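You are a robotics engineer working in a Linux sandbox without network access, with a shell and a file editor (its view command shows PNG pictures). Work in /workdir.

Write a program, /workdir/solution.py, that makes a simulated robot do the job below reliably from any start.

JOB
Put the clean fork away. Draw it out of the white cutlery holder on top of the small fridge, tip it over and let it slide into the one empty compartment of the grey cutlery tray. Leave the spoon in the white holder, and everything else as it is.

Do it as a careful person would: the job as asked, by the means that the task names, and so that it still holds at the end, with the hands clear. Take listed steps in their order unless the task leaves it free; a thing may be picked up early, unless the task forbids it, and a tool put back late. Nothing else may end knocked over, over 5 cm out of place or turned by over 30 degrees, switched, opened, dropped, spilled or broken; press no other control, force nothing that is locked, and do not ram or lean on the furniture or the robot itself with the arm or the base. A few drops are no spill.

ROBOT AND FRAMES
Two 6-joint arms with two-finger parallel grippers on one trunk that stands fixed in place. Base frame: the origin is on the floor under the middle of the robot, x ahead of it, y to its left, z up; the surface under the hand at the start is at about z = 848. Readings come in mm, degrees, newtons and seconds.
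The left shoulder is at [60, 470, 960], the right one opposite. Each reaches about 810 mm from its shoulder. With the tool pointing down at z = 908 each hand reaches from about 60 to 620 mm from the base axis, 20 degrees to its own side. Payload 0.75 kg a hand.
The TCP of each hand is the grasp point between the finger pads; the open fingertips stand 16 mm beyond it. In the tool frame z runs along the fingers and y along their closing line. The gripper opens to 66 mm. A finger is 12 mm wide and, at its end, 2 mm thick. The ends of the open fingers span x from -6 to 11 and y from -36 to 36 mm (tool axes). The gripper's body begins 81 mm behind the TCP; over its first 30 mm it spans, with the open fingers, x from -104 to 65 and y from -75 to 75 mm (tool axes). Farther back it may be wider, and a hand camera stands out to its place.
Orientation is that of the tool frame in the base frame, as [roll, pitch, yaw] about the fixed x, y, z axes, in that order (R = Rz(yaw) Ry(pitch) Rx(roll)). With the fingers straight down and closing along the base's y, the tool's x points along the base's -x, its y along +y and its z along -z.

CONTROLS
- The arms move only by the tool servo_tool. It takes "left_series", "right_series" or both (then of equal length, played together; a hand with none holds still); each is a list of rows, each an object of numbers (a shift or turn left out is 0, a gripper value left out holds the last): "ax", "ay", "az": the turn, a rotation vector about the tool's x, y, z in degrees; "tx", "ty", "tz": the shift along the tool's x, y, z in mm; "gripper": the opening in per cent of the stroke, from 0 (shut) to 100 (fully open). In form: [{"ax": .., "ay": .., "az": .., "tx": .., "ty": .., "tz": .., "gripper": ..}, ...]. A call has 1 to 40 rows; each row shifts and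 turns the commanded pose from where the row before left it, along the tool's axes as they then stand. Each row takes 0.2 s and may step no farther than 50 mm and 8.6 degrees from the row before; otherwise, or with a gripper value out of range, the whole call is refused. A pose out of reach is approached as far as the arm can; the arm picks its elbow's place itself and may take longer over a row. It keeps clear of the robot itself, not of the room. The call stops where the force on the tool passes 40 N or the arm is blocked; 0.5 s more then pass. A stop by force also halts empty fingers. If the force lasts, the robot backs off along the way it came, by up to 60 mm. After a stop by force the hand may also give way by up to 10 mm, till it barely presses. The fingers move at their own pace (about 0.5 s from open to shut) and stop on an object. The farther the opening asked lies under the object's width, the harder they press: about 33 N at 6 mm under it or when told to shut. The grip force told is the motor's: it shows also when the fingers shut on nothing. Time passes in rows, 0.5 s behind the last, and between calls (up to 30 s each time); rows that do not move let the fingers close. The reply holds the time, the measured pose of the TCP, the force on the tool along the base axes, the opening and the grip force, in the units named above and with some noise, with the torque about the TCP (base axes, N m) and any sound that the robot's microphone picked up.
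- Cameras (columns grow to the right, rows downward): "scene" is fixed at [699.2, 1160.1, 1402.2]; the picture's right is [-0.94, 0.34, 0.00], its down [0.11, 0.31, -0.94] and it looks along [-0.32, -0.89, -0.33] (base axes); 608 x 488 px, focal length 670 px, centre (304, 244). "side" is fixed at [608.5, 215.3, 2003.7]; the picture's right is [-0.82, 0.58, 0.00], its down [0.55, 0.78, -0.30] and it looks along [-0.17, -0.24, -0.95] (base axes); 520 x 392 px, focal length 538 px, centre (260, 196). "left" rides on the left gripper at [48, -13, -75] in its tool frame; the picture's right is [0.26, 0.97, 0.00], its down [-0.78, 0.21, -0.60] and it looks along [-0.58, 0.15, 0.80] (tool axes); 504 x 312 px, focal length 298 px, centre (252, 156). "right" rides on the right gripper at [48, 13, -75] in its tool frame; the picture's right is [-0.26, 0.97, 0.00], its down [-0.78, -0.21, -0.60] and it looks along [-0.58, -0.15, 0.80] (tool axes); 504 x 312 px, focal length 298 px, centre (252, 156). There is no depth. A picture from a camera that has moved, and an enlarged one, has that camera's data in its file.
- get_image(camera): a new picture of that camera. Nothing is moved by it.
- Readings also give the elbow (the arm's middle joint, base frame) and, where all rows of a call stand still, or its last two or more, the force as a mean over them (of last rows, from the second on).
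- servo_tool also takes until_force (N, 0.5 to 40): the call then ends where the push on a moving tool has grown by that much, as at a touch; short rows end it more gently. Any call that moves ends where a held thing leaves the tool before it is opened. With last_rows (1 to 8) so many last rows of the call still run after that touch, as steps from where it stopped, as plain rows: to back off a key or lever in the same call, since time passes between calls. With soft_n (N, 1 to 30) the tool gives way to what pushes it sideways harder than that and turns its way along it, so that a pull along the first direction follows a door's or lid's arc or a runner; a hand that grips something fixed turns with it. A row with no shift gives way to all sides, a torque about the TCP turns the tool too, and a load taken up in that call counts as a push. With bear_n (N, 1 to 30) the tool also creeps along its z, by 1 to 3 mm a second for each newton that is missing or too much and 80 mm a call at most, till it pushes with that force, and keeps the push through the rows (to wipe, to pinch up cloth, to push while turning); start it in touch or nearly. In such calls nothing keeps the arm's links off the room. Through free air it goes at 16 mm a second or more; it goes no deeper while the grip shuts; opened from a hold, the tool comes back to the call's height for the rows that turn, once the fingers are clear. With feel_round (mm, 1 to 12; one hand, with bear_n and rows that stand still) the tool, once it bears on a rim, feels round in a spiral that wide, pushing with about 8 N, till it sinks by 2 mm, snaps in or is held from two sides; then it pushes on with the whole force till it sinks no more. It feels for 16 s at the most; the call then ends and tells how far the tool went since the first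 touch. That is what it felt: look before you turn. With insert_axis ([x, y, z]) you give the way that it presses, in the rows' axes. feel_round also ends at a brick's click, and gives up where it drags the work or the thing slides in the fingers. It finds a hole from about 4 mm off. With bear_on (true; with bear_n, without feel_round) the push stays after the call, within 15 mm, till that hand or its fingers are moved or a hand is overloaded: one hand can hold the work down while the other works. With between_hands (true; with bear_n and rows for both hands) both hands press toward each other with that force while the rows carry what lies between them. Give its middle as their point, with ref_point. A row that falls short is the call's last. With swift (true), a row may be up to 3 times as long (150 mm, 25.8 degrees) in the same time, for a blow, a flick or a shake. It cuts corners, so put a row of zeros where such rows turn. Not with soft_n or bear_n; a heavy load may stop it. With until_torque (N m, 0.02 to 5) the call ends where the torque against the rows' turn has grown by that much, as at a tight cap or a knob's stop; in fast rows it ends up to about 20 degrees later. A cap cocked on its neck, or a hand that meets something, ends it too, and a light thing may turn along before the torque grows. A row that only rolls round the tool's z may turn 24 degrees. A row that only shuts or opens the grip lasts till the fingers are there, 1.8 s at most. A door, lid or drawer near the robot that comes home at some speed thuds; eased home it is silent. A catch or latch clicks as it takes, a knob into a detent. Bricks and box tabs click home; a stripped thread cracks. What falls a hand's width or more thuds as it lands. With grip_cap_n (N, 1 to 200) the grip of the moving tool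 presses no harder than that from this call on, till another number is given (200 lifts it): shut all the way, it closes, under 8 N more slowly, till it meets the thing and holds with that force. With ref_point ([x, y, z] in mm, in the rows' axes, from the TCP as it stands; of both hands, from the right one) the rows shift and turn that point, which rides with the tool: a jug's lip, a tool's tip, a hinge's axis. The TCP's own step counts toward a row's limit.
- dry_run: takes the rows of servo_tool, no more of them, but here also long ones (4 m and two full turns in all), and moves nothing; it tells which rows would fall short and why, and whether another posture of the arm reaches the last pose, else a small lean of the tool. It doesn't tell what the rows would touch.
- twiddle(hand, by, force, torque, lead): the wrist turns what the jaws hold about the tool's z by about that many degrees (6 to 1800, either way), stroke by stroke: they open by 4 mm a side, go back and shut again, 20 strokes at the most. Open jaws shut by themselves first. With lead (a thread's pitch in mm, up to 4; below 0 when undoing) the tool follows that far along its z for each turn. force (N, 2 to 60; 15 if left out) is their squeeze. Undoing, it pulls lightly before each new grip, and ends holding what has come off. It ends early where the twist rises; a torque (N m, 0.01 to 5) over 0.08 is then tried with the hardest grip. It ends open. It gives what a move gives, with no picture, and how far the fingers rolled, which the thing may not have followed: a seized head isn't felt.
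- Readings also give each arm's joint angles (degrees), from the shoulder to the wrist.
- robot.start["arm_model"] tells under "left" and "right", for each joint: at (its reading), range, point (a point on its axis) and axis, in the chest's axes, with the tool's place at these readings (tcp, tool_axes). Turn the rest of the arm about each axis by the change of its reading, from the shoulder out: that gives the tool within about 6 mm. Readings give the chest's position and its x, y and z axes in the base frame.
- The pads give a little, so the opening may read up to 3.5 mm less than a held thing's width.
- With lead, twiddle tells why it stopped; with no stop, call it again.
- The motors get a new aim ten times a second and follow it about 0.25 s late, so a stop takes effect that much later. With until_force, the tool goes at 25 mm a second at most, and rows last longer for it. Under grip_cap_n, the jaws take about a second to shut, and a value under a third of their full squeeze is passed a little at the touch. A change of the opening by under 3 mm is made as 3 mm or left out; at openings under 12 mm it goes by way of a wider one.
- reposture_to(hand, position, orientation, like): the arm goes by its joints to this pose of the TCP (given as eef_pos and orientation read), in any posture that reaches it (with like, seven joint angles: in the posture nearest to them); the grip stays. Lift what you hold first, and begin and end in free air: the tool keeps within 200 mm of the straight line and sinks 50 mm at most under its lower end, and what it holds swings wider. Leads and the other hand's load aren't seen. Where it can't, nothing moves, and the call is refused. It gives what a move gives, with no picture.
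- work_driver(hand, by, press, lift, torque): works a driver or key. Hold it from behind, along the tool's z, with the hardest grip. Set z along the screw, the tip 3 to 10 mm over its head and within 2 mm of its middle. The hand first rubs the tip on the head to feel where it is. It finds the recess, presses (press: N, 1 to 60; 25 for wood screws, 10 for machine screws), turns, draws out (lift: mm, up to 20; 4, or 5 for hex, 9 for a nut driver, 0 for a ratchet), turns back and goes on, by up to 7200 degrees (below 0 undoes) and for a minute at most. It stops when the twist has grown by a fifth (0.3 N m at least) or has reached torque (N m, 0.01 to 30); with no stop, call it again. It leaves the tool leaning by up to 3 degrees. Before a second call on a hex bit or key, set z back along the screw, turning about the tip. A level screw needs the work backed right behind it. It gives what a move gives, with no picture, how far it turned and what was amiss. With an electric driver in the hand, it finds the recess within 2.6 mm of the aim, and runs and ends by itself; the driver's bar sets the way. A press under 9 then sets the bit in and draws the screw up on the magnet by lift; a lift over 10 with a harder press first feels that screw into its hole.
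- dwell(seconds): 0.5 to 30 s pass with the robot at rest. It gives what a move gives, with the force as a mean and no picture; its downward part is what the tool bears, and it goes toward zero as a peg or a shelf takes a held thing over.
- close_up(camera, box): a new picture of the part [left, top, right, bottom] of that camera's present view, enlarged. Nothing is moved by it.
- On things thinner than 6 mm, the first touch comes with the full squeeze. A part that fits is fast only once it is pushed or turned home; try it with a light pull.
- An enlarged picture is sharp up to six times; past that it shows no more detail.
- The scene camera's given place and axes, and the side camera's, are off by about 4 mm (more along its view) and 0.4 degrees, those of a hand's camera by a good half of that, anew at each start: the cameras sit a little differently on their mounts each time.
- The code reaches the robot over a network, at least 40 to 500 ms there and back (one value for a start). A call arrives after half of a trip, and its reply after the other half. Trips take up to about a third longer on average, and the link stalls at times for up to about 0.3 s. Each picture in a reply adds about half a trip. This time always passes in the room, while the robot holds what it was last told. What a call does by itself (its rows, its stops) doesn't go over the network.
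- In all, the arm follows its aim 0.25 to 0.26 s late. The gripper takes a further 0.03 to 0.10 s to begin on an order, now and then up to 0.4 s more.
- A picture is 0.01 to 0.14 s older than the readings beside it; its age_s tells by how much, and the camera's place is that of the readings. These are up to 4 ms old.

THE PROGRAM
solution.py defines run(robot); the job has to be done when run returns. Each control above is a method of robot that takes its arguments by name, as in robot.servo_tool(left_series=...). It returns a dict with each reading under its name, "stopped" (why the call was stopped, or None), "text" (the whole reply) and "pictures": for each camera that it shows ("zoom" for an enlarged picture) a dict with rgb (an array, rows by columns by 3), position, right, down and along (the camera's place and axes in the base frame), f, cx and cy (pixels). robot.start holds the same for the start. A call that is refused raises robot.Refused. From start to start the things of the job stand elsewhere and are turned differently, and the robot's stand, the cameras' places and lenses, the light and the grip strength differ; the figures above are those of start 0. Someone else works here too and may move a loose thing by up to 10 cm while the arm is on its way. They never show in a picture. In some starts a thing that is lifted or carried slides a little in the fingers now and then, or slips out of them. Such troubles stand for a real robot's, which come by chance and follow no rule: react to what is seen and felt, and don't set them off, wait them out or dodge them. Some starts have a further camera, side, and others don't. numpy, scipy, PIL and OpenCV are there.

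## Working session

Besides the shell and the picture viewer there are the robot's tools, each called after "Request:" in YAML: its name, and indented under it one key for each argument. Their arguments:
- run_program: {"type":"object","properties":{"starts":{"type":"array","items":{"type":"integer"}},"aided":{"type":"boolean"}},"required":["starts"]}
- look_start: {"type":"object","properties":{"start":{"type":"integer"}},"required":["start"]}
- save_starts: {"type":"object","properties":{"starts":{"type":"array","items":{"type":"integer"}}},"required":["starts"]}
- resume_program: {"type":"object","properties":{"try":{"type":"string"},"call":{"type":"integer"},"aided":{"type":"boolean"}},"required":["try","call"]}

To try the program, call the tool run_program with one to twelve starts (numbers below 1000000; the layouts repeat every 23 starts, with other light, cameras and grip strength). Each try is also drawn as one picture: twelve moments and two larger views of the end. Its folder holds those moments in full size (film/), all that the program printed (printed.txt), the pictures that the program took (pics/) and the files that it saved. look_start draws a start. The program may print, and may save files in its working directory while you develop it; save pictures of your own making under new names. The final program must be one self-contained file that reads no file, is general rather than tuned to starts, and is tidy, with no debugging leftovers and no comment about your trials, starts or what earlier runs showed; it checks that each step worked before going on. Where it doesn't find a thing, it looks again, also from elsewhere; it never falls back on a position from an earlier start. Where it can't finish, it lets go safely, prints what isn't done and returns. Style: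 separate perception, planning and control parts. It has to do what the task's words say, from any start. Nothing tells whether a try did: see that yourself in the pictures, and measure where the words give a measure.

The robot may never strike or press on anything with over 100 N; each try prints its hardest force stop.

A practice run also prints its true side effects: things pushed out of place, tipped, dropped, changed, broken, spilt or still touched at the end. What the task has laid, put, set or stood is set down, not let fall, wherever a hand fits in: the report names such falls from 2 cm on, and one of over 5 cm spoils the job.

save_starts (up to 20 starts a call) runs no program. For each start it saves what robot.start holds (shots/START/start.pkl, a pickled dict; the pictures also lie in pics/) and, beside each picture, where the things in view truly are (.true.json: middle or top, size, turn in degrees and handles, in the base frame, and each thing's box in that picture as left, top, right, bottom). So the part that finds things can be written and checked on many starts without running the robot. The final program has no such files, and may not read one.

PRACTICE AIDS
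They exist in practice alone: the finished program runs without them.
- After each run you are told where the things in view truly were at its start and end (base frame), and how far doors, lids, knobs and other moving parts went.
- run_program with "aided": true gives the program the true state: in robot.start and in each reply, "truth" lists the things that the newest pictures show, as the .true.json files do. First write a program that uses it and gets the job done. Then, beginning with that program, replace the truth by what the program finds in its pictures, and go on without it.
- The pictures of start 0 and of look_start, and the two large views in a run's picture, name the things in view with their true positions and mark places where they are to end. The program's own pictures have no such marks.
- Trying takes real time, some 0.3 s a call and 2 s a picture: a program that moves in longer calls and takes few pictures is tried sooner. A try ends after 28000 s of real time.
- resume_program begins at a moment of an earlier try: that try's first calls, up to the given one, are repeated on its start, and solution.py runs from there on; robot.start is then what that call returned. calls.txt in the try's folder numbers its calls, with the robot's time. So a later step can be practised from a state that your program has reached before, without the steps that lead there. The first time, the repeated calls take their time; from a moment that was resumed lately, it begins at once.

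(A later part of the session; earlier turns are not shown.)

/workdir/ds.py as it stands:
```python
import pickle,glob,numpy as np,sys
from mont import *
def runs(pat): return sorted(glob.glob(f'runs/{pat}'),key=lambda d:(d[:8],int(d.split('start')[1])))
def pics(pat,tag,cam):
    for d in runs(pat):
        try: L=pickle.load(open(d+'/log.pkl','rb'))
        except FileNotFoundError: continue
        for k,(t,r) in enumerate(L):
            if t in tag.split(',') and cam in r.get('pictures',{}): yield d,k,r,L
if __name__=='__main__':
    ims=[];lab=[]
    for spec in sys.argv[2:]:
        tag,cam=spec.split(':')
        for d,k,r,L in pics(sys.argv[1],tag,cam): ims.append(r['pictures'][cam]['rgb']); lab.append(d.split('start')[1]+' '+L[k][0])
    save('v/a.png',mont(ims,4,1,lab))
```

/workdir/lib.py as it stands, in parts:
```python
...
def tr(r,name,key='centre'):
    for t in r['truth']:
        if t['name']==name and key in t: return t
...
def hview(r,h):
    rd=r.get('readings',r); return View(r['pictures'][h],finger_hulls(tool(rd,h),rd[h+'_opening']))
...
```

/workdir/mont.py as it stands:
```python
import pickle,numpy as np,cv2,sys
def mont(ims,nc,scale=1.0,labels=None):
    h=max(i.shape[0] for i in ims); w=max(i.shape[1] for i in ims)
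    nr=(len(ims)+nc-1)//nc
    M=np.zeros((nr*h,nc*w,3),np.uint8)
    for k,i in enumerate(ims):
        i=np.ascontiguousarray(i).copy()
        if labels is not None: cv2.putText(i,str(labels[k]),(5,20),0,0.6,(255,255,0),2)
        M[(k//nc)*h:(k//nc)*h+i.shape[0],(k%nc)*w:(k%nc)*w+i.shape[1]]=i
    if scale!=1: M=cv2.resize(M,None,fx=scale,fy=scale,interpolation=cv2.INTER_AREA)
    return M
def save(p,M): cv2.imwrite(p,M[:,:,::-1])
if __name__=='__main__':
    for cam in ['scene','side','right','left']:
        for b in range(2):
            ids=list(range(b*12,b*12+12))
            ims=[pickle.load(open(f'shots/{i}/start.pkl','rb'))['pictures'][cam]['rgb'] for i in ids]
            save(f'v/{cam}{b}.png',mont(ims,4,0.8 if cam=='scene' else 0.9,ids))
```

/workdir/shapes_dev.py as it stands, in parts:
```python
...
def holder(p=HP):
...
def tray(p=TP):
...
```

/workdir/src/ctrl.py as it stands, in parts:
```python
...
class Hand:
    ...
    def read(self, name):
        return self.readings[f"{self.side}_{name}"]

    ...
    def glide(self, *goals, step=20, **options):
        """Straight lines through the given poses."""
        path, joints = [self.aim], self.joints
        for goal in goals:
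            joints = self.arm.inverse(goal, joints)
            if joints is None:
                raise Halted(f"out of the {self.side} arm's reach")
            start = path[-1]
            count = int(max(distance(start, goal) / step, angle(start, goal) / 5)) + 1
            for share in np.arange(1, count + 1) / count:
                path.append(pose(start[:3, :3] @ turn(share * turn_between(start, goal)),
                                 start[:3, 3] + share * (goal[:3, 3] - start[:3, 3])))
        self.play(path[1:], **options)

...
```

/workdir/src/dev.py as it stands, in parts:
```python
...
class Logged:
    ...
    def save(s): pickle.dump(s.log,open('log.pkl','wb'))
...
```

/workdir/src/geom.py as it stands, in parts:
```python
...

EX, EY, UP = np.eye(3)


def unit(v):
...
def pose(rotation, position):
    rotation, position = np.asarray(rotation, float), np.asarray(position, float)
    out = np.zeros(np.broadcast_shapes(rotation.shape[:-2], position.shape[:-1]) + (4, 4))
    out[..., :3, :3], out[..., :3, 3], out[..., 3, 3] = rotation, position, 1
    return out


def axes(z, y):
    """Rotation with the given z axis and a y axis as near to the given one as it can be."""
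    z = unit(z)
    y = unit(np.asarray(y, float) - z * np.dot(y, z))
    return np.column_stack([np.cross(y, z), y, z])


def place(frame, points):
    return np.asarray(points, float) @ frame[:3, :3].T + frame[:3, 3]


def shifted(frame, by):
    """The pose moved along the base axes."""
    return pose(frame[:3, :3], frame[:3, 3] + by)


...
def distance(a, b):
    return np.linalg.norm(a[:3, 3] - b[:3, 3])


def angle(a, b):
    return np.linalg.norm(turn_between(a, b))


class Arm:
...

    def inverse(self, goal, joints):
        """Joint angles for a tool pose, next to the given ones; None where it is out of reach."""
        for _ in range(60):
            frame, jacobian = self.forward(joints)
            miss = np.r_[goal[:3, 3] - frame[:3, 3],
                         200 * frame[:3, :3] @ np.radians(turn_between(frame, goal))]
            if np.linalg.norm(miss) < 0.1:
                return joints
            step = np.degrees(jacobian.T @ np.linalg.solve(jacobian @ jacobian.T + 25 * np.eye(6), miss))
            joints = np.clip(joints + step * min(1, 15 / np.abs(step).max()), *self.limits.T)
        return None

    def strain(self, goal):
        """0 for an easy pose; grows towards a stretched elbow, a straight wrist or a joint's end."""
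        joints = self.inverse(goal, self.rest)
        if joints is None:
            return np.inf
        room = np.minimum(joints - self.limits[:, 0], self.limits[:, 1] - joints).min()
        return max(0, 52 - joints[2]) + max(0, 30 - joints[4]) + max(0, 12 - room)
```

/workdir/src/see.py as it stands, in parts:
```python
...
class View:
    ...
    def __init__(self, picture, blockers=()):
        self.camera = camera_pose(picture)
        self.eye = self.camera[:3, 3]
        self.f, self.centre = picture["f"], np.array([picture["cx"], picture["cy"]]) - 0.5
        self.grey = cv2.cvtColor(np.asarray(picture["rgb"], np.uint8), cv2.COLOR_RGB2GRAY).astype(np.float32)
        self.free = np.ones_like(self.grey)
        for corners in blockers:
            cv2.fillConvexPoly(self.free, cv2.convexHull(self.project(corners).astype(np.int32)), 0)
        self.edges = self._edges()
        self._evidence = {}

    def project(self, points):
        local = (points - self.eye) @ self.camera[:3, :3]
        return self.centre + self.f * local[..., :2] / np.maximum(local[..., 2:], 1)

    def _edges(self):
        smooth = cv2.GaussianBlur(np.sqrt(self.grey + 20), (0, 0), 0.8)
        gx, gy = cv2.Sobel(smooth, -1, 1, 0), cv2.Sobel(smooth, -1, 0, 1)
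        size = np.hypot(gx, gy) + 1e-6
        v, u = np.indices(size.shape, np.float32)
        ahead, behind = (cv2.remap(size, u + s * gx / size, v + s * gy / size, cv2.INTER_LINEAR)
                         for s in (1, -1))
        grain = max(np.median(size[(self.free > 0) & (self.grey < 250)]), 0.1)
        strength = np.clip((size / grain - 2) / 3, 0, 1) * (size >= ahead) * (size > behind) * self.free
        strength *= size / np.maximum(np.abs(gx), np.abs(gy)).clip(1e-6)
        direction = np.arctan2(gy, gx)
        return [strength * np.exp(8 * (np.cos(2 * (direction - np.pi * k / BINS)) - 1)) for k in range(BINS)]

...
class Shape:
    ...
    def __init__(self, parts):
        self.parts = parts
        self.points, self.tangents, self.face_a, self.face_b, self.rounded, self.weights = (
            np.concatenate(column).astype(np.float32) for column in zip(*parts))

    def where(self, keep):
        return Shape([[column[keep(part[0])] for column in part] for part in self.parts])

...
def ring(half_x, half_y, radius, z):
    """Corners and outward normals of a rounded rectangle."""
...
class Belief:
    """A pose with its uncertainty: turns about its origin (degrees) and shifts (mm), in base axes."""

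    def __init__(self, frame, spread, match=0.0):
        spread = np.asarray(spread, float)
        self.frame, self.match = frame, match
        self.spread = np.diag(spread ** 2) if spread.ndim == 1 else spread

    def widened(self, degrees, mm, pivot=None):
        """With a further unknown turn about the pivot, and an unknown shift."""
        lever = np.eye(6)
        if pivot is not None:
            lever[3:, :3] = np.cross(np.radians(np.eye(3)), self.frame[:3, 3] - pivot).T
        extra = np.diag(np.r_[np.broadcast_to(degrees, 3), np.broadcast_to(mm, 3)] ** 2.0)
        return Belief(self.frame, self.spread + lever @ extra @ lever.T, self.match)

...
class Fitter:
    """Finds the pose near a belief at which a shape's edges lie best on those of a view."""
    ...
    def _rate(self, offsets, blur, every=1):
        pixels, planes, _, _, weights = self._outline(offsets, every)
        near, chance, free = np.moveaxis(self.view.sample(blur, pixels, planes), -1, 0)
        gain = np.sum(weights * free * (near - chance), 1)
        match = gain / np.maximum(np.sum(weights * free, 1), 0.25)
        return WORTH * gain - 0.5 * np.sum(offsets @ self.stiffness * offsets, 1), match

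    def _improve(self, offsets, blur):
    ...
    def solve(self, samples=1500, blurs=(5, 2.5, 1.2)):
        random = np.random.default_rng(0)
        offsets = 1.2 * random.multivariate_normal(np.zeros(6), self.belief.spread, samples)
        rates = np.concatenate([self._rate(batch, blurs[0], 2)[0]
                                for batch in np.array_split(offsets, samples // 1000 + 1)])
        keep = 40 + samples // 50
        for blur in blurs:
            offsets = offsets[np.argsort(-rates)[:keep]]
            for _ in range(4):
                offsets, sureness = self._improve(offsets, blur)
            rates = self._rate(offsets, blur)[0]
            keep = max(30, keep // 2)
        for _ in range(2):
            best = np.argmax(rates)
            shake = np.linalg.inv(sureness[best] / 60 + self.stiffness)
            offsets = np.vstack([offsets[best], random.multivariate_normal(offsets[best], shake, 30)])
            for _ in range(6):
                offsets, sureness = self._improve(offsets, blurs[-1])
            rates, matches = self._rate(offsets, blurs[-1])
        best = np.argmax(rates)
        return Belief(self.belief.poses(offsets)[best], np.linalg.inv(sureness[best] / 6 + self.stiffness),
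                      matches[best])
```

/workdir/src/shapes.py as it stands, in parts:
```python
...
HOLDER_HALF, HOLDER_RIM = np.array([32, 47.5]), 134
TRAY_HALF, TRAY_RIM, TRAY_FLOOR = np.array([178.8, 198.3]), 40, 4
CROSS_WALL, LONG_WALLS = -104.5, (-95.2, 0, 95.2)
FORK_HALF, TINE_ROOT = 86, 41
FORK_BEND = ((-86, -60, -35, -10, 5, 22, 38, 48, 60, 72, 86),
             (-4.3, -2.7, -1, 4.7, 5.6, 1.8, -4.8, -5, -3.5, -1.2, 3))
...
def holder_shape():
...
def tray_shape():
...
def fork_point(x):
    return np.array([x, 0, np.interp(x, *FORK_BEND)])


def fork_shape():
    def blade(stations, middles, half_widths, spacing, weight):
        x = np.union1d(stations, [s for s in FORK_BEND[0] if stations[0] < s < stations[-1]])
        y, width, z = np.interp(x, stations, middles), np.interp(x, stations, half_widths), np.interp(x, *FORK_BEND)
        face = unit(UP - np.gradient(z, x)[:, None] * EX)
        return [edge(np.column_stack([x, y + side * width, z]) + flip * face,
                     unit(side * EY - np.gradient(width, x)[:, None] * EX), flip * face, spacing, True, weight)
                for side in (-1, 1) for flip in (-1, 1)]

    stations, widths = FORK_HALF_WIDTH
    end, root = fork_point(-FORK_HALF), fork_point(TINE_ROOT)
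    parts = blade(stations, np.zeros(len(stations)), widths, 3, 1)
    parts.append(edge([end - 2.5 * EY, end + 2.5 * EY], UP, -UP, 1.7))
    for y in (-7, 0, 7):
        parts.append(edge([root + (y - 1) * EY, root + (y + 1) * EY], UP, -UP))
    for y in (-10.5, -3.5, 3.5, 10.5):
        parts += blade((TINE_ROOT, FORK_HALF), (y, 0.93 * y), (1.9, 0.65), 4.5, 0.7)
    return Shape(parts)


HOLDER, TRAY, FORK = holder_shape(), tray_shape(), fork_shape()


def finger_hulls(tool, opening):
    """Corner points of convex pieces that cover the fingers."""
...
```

```bash
cd /workdir; cat > t20.py <<'E'
from lib import *
def compartments():
    ys=(-189,*LONG_WALLS,189)
    return [(np.array([(CROSS_WALL+169)/2,(a+b)/2,TRAY_FLOOR]),np.array([(169-CROSS_WALL)/2,(b-a)/2])) for a,b in zip(ys,ys[1:])]+[(np.array([(CROSS_WALL-169)/2,0,TRAY_FLOOR]),np.array([(169+CROSS_WALL)/2,189]))]
def clutter(v,tray,mid,half):
    m=np.ones(v.grey.shape,np.uint8); H,W=m.shape
    polys=[v.project(place(tray,mid+ring(*(half-ins),5,z)[0])).astype(np.float32) for ins,z in((12,0),(7,33))]
    area,p=cv2.intersectConvexConvex(*polys)
    if area<1: return 0,0
    m=cv2.fillConvexPoly(np.zeros_like(m),p.astype(np.int32),1)*(v.free>0)
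    s=cv2.GaussianBlur(np.log(v.grey+20),(0,0),.8); g=np.hypot(cv2.Sobel(s,-1,1,0),cv2.Sobel(s,-1,0,1))[m>0]
    return m.sum()/area,(np.percentile(g,98.5) if len(g) else 0)
for d,k,r,L in pics('009*','survey,end','right'):
    v=hview(r,'right'); t=tr(r,'cutlery tray')
    b=Belief(pose(np.eye(3),[*t['centre'][:2],850]),[1,1,3,10,10,2]).widened(2.5,6,v.eye-60*v.camera[:3,2])
    f=Fitter(v,TRAY,b).solve(samples=3000,blurs=(9,5,2.5,1.2))
    # false matches
    fm=[]
    for dy in(-95,95):
        fm.append(Fitter(v,TRAY,Belief(shifted(f.frame,[0,dy,0]),[2,2,3,8,8,5])).solve().match)
    h=Fitter(v,HOLDER,Belief(pose(np.eye(3),(580,-200,850)),[1,1,15,70,70,2]).widened(2.5,6,v.eye)).solve(samples=8000,blurs=(9,5,2.5,1.2)).match
    print(d[-2:],L[k][0],' '.join('%.2f/%.2f'%clutter(v,f.frame,*c) for c in compartments()),'tray %.2f alias %.2f %.2f falseholder %.2f'%(f.match,*fm,h))
E
python3 t20.py; python3 ds.py '009*' lift1:left Rshut:right Lback:left
```

```text
t0 survey 0.00/0.00 0.00/0.00 0.00/0.00 0.00/0.00 0.00/0.00 tray 0.49 alias 0.37 0.37 falseholder 0.27
t1 survey 0.00/0.00 0.00/0.00 0.00/0.00 0.00/0.00 0.00/0.00 tray 0.48 alias 0.32 0.35 falseholder 0.23
t2 survey 0.00/0.00 0.00/0.00 0.00/0.00 0.00/0.00 0.00/0.00 tray 0.53 alias 0.37 0.35 falseholder 0.22
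t2 end 0.00/0.00 0.00/0.00 0.00/0.00 0.00/0.00 0.00/0.00 tray 0.53 alias 0.37 0.37 falseholder 0.28
t3 survey 0.00/0.00 0.00/0.00 0.00/0.00 0.00/0.00 0.00/0.00 tray 0.44 alias 0.31 0.29 falseholder 0.23
t3 end 0.00/0.00 0.00/0.00 0.00/0.00 0.00/0.00 0.00/0.00 tray 0.49 alias 0.34 0.36 falseholder 0.26
t4 survey 0.00/0.00 0.00/0.00 0.00/0.00 0.00/0.00 0.00/0.00 tray 0.48 alias 0.36 0.35 falseholder 0.25
t4 end 0.00/0.00 0.00/0.00 0.00/0.00 0.00/0.00 0.00/0.00 tray 0.53 alias 0.37 0.39 falseholder 0.28
t5 survey 0.00/0.00 0.00/0.00 0.00/0.00 0.00/0.00 0.00/0.00 tray 0.47 alias 0.32 0.35 falseholder 0.20
t6 survey 0.00/0.00 0.00/0.00 0.00/0.00 0.00/0.00 0.00/0.00 tray 0.47 alias 0.35 0.35 falseholder 0.24
t6 end 0.00/0.00 0.00/0.00 0.00/0.00 0.00/0.00 0.00/0.00 tray 0.49 alias 0.38 0.38 falseholder 0.25
t7 survey 0.00/0.00 0.00/0.00 0.00/0.00 0.00/0.00 0.00/0.00 tray 0.47 alias 0.29 0.32 falseholder 0.16
t8 survey 0.00/0.00 0.00/0.00 0.00/0.00 0.00/0.00 0.00/0.00 tray 0.43 alias 0.31 0.32 falseholder 0.18
t8 end 0.00/0.00 0.00/0.00 0.00/0.00 0.00/0.00 0.00/0.00 tray 0.50 alias 0.37 0.37 falseholder 0.26
t9 survey 0.00/0.00 0.00/0.00 0.00/0.00 0.00/0.00 0.00/0.00 tray 0.49 alias 0.35 0.31 falseholder 0.20
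10 survey 0.00/0.00 0.00/0.00 0.00/0.00 0.00/0.00 0.00/0.00 tray 0.47 alias 0.35 0.33 falseholder 0.18
11 survey 0.00/0.00 0.00/0.00 0.00/0.00 0.00/0.00 0.00/0.00 tray 0.49 alias 0.38 0.35 falseholder 0.20
11 end 0.00/0.00 0.00/0.00 0.00/0.00 0.00/0.00 0.00/0.00 tray 0.52 alias 0.38 0.36 falseholder 0.29
```

View /workdir/v/a.png

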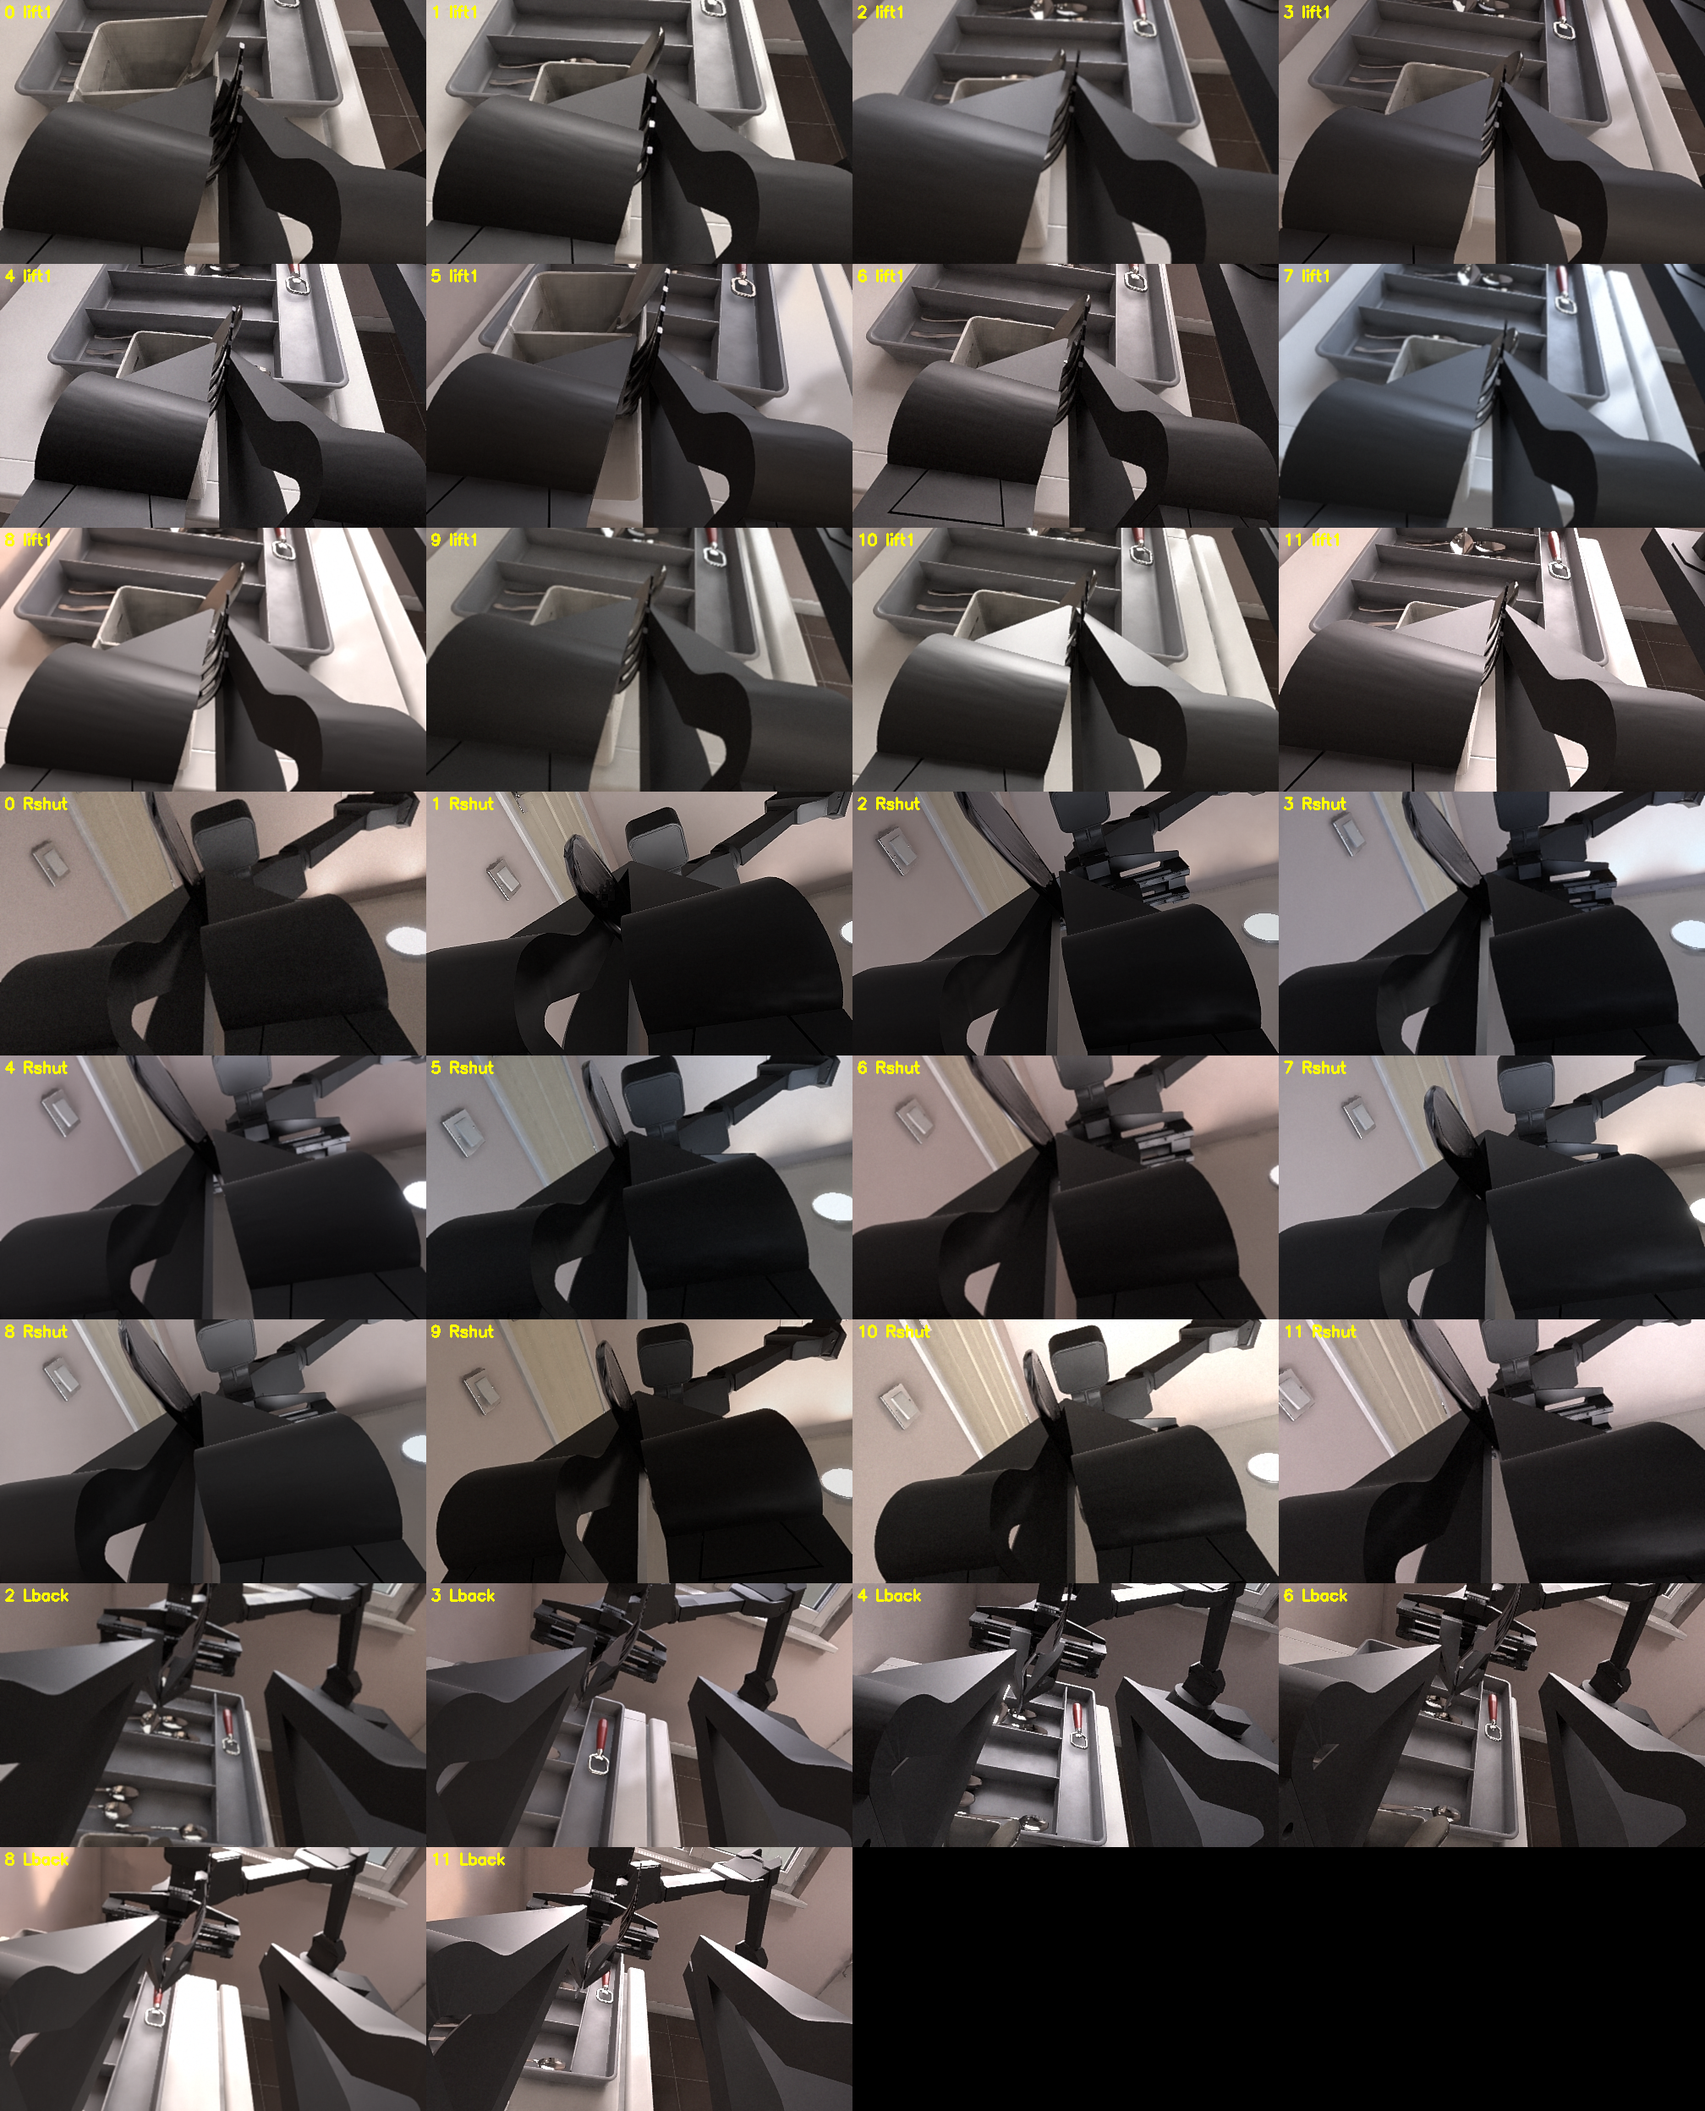

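```bash
cd /workdir; python3 - <<'E'
s=open('t20.py').read()
a=s.index("    m=np.ones(");b=s.index("    s=cv2.Gauss")
s=s[:a]+'''    ms=[v.cover(place(tray,mid+ring(*(half-ins),5,z)[0])) for ins,z in((12,0),(7,33))]
    m=ms[0]&ms[1]&(v.free>0)
    g=np.stack(np.meshgrid(*[np.linspace(-1,1,9)]*2,[0]),-1).reshape(-1,3)*[*(half-12),0]
    area=m.sum()/max(1e-3,v.shows(place(tray,mid+g)))+1e-6
'''+s[b:]
s=s[:s.index("    # false")]+'''    print(d[-2:],L[k][0],' '.join('%.2f/%.2f'%clutter(v,f.frame,*c) for c in compartments()))'''
open('t20.py','w').write(s)
s=open('src/see.py').read()
s=s.replace('''        for corners in blockers:
            cv2.fillConvexPoly(self.free, cv2.convexHull(self.project(corners).astype(np.int32)), 0)
''','''        for corners in blockers:
            self.free[self.cover(corners)] = 0
''').replace('''    def _edges(self):''','''    def cover(self, corners):
        """Mask of the pixels inside the outline of some points."""
        outline = cv2.convexHull(self.project(corners).astype(np.int32))
        return cv2.fillConvexPoly(np.zeros(self.grey.shape, np.uint8), outline, 1) > 0

    def shows(self, points):
        """Share of the points that lie in the picture and clear of the fingers."""
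        return cv2.remap(self.free, self.project(points)[None].astype(np.float32), None, cv2.INTER_NEAREST).mean()

    def _edges(self):''')
open('src/see.py','w').write(s)
E
python3 t20.py
```

```text
t0 survey 1.00/0.82 1.00/2.48 0.99/0.37 0.51/2.29 0.00/0.00
t1 survey 1.00/1.02 0.91/2.97 0.89/0.46 0.43/2.32 0.00/0.00
t2 survey 0.75/0.37 1.00/2.98 1.00/0.23 0.85/2.61 0.00/0.00
t2 end 0.43/0.73 0.74/2.95 0.89/1.11 0.72/2.46 0.00/0.00
t3 survey 0.99/1.18 1.00/2.93 1.00/0.21 0.70/2.58 0.95/1.57
t3 end 0.41/1.36 0.62/2.76 0.89/0.82 0.77/2.62 0.00/0.00
t4 survey 0.65/0.52 1.00/2.27 1.00/0.65 0.95/2.10 0.11/0.45
t4 end 0.43/1.08 0.69/2.27 0.89/1.12 0.78/1.89 0.00/0.00
t5 survey 0.70/0.80 1.00/2.80 1.00/0.38 0.95/2.42 0.93/1.68
t6 survey 0.65/0.27 1.00/2.27 1.00/0.33 0.94/1.99 0.00/0.00
t6 end 0.41/0.21 0.78/2.13 0.89/0.99 0.75/1.88 0.00/0.00
t7 survey 1.00/1.06 1.00/2.82 1.00/0.53 0.69/2.68 1.00/1.45
t8 survey 1.00/1.16 1.00/2.75 1.00/0.46 0.75/2.47 0.89/1.77
t8 end 0.38/0.21 0.70/2.45 0.89/0.88 0.67/2.21 0.00/0.00
t9 survey 0.69/1.44 1.00/3.15 1.00/0.21 0.99/2.60 0.43/1.35
10 survey 0.48/1.68 1.00/2.91 1.00/0.26 0.99/2.19 1.00/1.66
11 survey 0.38/0.27 0.93/2.59 1.00/0.40 1.00/2.46 1.00/1.56
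11 end 0.41/1.25 0.69/2.66 0.89/1.05 0.68/2.14 0.00/0.00
```

```bash
cd /workdir; cat > t21.py <<'E'
from lib import *
ims=[];lab=[]
def compartments():
    ys=(-189,*LONG_WALLS,189)
    return [(np.array([(CROSS_WALL+169)/2,(a+b)/2,TRAY_FLOOR]),np.array([(169-CROSS_WALL)/2,(b-a)/2])) for a,b in zip(ys,ys[1:])]
for d,k,r,L in pics('009*','survey,end','right'):
    v=hview(r,'right'); t=tr(r,'cutlery tray')
    b=Belief(pose(np.eye(3),[*t['centre'][:2],850]),[1,1,3,10,10,2]).widened(2.5,6,v.eye-60*v.camera[:3,2])
    f=Fitter(v,TRAY,b).solve(samples=3000,blurs=(9,5,2.5,1.2)).frame
    rgb=np.log(cv2.GaussianBlur(r['pictures']['right']['rgb'].astype(np.float32),(0,0),1)+20)
    row=[];out=[]
    for mid,half in compartments():
        X,Y=np.meshgrid(np.arange(-half[0]+14,half[0]-14,1.5),np.arange(-half[1]+8,half[1]-8,1.5),indexing='ij')
        uv=v.project(place(f,mid+np.dstack([X,Y,0*X+30]))).astype(np.float32)
        im=cv2.remap(rgb,uv,None,cv2.INTER_LINEAR); fr=cv2.remap(v.free,uv,None,cv2.INTER_NEAREST)
        from scipy.ndimage import median_filter
        dev=np.abs(im-median_filter(im,(31,1,1),mode='nearest')).max(2)*cv2.erode(fr,np.ones((5,5)))
        out.append('%.2f/%.2f'%(fr.mean(),np.percentile(dev,98.5)))
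        row+=[np.clip(np.exp(im)-20,0,255)*fr[...,None],np.repeat(np.clip(dev*600,0,255)[...,None],3,2)]
    print(d[-2:],L[k][0],' '.join(out)); ims.append(np.hstack(row).astype(np.uint8)); lab.append(d[-2:])
save('v/a.png',mont(ims,4,1,lab))
E
python3 t21.py
```

```text
t0 survey 0.99/0.33 1.00/0.63 0.97/0.07 0.45/0.31
t1 survey 1.00/0.37 1.00/0.60 0.99/0.09 0.42/0.16
t2 survey 0.66/0.14 1.00/0.69 1.00/0.11 0.77/0.45
t2 end 0.37/0.52 0.77/0.71 1.00/0.16 0.69/0.41
t3 survey 0.94/0.33 1.00/0.74 1.00/0.04 0.73/0.37
t3 end 0.31/0.50 0.60/0.61 1.00/0.15 0.79/0.54
t4 survey 0.53/0.09 1.00/0.58 1.00/0.10 0.89/0.41
t4 end 0.36/0.60 0.72/0.59 1.00/0.26 0.77/0.45
t5 survey 0.55/0.12 1.00/0.61 1.00/0.05 0.97/0.29
t6 survey 0.55/0.10 1.00/0.64 1.00/0.09 0.92/0.44
t6 end 0.30/0.11 0.73/0.62 1.00/0.19 0.75/0.40
t7 survey 0.98/0.23 1.00/0.59 1.00/0.06 0.59/0.29
t8 survey 0.95/0.35 1.00/0.58 1.00/0.07 0.80/0.31
t8 end 0.27/0.07 0.72/0.56 1.00/0.13 0.68/0.41
t9 survey 0.56/0.11 1.00/0.78 1.00/0.04 0.93/0.31
10 survey 0.34/0.05 1.00/0.61 1.00/0.11 0.99/0.31
11 survey 0.28/0.03 0.87/0.52 1.00/0.08 1.00/0.35
11 end 0.33/0.74 0.72/0.61 1.00/0.16 0.72/0.42
```

View /workdir/v/a.png

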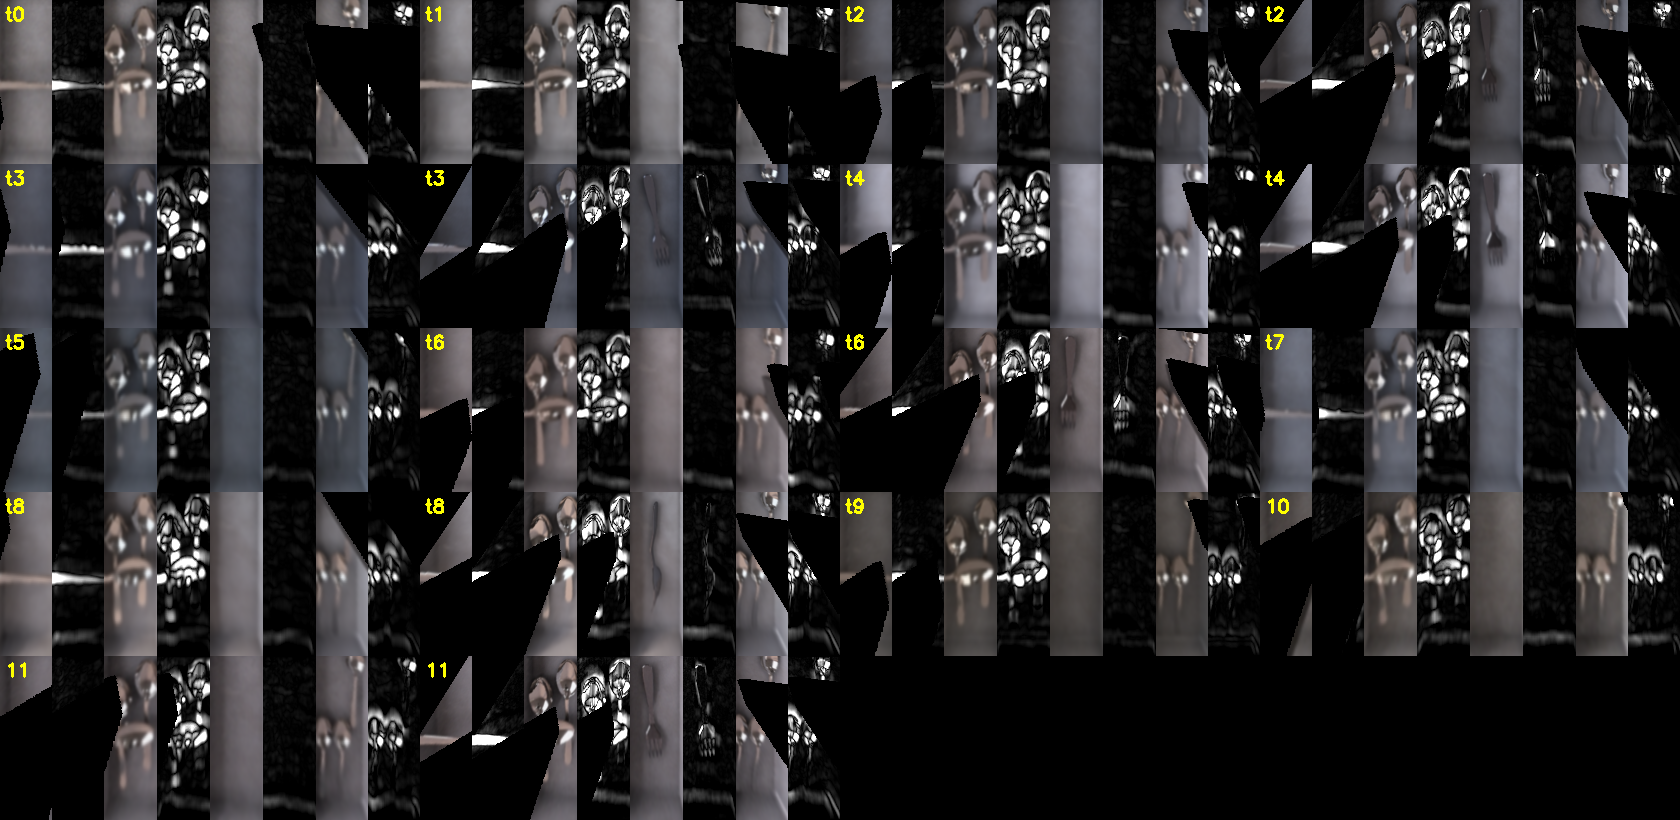

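```bash
cd /workdir; python3 - <<'E'
s=open('src/see.py').read()
s=s.replace('''    def __init__(self, frame, spread, match=0.0):
        spread = np.asarray(spread, float)
        self.frame, self.match = frame, match
''','''    def __init__(self, frame, spread, seen_from=None, match=0.0, gain=0.0):
        spread = np.asarray(spread, float)
        self.frame, self.seen_from = frame, seen_from
        self.match, self.gain = match, gain     # edge evidence of the part in view, and of the whole
''').replace("return Belief(self.frame, self.spread + lever @ extra @ lever.T, self.match)","return Belief(self.frame, self.spread + lever @ extra @ lever.T, self.seen_from)")
s=s.replace("* offsets, 1), match\n","* offsets, 1), match, gain\n")
s=s.replace("rates, matches = self._rate(offsets, blurs[-1])","rates, matches, gains = self._rate(offsets, blurs[-1])")
s=s.replace("                      matches[best])","                      self.view.camera, matches[best], gains[best])")
s=s.replace('''        self.grey = cv2.cvtColor(np.asarray(picture["rgb"], np.uint8), cv2.COLOR_RGB2GRAY).astype(np.float32)
''','''        self.rgb = np.asarray(picture["rgb"], np.float32)
        self.grey = cv2.cvtColor(self.rgb, cv2.COLOR_RGB2GRAY)
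''')
open('src/see.py','w').write(s)
s=open('src/shapes.py').read()
s=s.replace('''def fork_shape():''','''def fork_frame(x):
    """Pose of a short piece of the fork: x along the metal, z off its face."""
    return pose(axes(np.cross(fork_point(x + 6) - fork_point(x - 6), EY), EY), fork_point(x))


def fork_shape():''')
s=s.replace('''HOLDER, TRAY, FORK = holder_shape(), tray_shape(), fork_shape()
''','''HOLDER, TRAY, FORK = holder_shape(), tray_shape(), fork_shape()
TINES = FORK.where(lambda points: points[:, 0] > 36)
STEM = FORK.where(lambda points: points[:, 0] < 52)
''')
s=s.replace("CROSS_WALL, LONG_WALLS = -104.5, (-95.2, 0, 95.2)\n","CROSS_WALL, LONG_WALLS = -104.5, (-95.2, 0, 95.2)\nCOMPARTMENTS, COMPARTMENT_HALF = [np.array([32, y, TRAY_FLOOR]) for y in (-142, -48, 48, 142)], np.array([136, 46])\n")
open('src/shapes.py','w').write(s)
s=open('src/geom.py').read()
s=s.replace("EX, EY, UP = np.eye(3)\n","EX, EY, UP = np.eye(3)\ninverse = np.linalg.inv\n")
s=s.replace("def inverse(self, goal, joints)","def joints_for(self, goal, joints)").replace("self.inverse(","self.joints_for(")
open('src/geom.py','w').write(s)
s=open('src/ctrl.py').read()
s=s.replace("arm.inverse(","arm.joints_for(")
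open('src/ctrl.py','w').write(s)
E
sed -i 's/arm\.inverse(/arm.joints_for(/' fake.py
cat > src/find.py <<'E'
COARSE = (9, 5, 2.5, 1.2)


def as_seen_from(view, belief):
    """The arm's readings err the more, the farther the camera is from where it last saw the thing."""
    moved = 1 if belief.seen_from is None else min(
        1, distance(view.camera, belief.seen_from) / 400 + angle(view.camera, belief.seen_from) / 60)
    return belief.widened(0.8 + 2 * moved, 2 + 5 * moved, place(view.camera, [0, 0, -60]))


def track(view, shape, belief):
    return Fitter(view, shape, as_seen_from(view, belief)).solve(5000, COARSE)


def track_loose(view, shape, belief):
    """Like track, for a thing that may have been moved along the top meanwhile."""
    here = track(view, shape, belief)
    elsewhere = Fitter(view, shape, as_seen_from(view, belief).widened((0, 0, 10), (55, 55, 0))).solve(12000, COARSE)
    return elsewhere if elsewhere.gain > here.gain + 0.04 else here


def search(view, shape, spot):
    """A thing that stands on the top, somewhere round a spot."""
    beliefs = [Belief(pose(np.eye(3), spot), [1, 1, yaw, reach, reach, 2]) for yaw, reach in ((6, 70), (20, 110))]
    return max((Fitter(view, shape, as_seen_from(view, belief)).solve(16000, COARSE) for belief in beliefs),
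               key=lambda found: found.gain)


def find_tines(view, holder):
    """The fork that stands in the holder: in either cell, leaning any way, with either face in front."""
    found = []
    for cell in (1, -1):
        for lean in (-1, 0, 1):
            foot, head = np.array([-26 * lean, 15 * cell, 15]), np.array([28 * lean, 29 * cell, HOLDER_RIM])
            for face in (EX, -EX):
                rotation = axes(head - foot, np.cross(face, head - foot))[:, [2, 1, 0]] * [1, 1, -1]
                frame = holder.frame @ pose(rotation, foot + (FORK_HALF + TINE_MIDDLE) * rotation[:, 0])
                belief = Belief(frame, [5, 5, 20, 6, 6, 3])
                found.append(Fitter(view, TINE_PATCH, belief).solve())
    return max(found, key=lambda belief: belief.gain)


def clutter(view, tray, middle):
    """How much stands out from the plain floor of a compartment, and the share of it that is in view."""
    x, y = np.meshgrid(*(np.arange(-half, half, 1.5) for half in COMPARTMENT_HALF - 13), indexing="ij")
    floor = place(tray.frame, middle + np.dstack([x, y, 0 * x]))
    pixels = view.project(floor).astype(np.float32)
    mouth = view.cover(place(tray.frame, middle + ring(*COMPARTMENT_HALF - 5, 5, 32)[0]))
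    bare = cv2.remap(cv2.erode(view.free * mouth, np.ones((5, 5))), pixels, None, cv2.INTER_NEAREST)
    colour = cv2.remap(np.log(cv2.GaussianBlur(view.rgb, (0, 0), 1) + 20), pixels, None, cv2.INTER_LINEAR)
    marks = np.abs(colour - median_filter(colour, (31, 1, 1), mode="nearest")).max(2)
    return np.percentile(marks * bare, 98.5), view.shows(floor.reshape(-1, 3))
E
cat > t22.py <<'E'
from lib import *
from scipy.ndimage import median_filter
exec(open('src/find.py').read())
for d,k,r,L in pics('009*','survey','right'):
    v=hview(r,'right'); t0=time.time()
    f=search(v,TRAY,(580,-200,850))
    print(d[-2:],'%.2f %.2f'%(f.match,f.gain),' '.join('%.2f/%.2f'%clutter(v,f,c)[::-1] for c in COMPARTMENTS),'%.1f'%(time.time()-t0))
print(fork_frame(66),fork_frame(-45))
E
python3 t22.py
```

```text
t0 0.49 0.34 1.00/0.22 1.00/0.60 1.00/0.11 0.50/0.21 1.8
t1 0.48 0.27 1.00/0.24 0.99/0.58 0.95/0.04 0.42/0.10 1.7
t2 0.53 0.38 0.74/0.10 1.00/0.71 1.00/0.10 0.84/0.44 1.7
t3 0.44 0.37 1.00/0.35 1.00/0.70 1.00/0.05 0.73/0.41 1.6
t4 0.48 0.35 0.60/0.05 1.00/0.58 1.00/0.05 0.96/0.38 1.7
t5 0.47 0.41 0.65/0.14 1.00/0.61 1.00/0.04 0.97/0.35 1.6
t6 0.47 0.34 0.62/0.08 1.00/0.61 1.00/0.10 0.98/0.40 1.6
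t7 0.47 0.37 1.00/0.25 1.00/0.57 1.00/0.05 0.65/0.32 1.5
t8 0.43 0.37 1.00/0.29 1.00/0.58 1.00/0.03 0.79/0.32 1.7
t9 0.49 0.37 0.66/0.08 1.00/0.80 1.00/0.08 0.99/0.42 1.7
10 0.47 0.41 0.40/0.06 1.00/0.60 1.00/0.05 1.00/0.31 1.7
11 0.49 0.41 0.35/0.06 0.96/0.52 1.00/0.04 1.00/0.34 1.8
[[ 1.   0.  -0.2 66. ]
 [-0.   1.   0.   0. ]
 [ 0.2  0.   1.  -2.4]
 [ 0.   0.   0.   1. ]] [[  1.    0.   -0.1 -45. ]
 [ -0.    1.    0.    0. ]
 [  0.1   0.    1.   -1.7]
 [  0.    0.    0.    1. ]]
```

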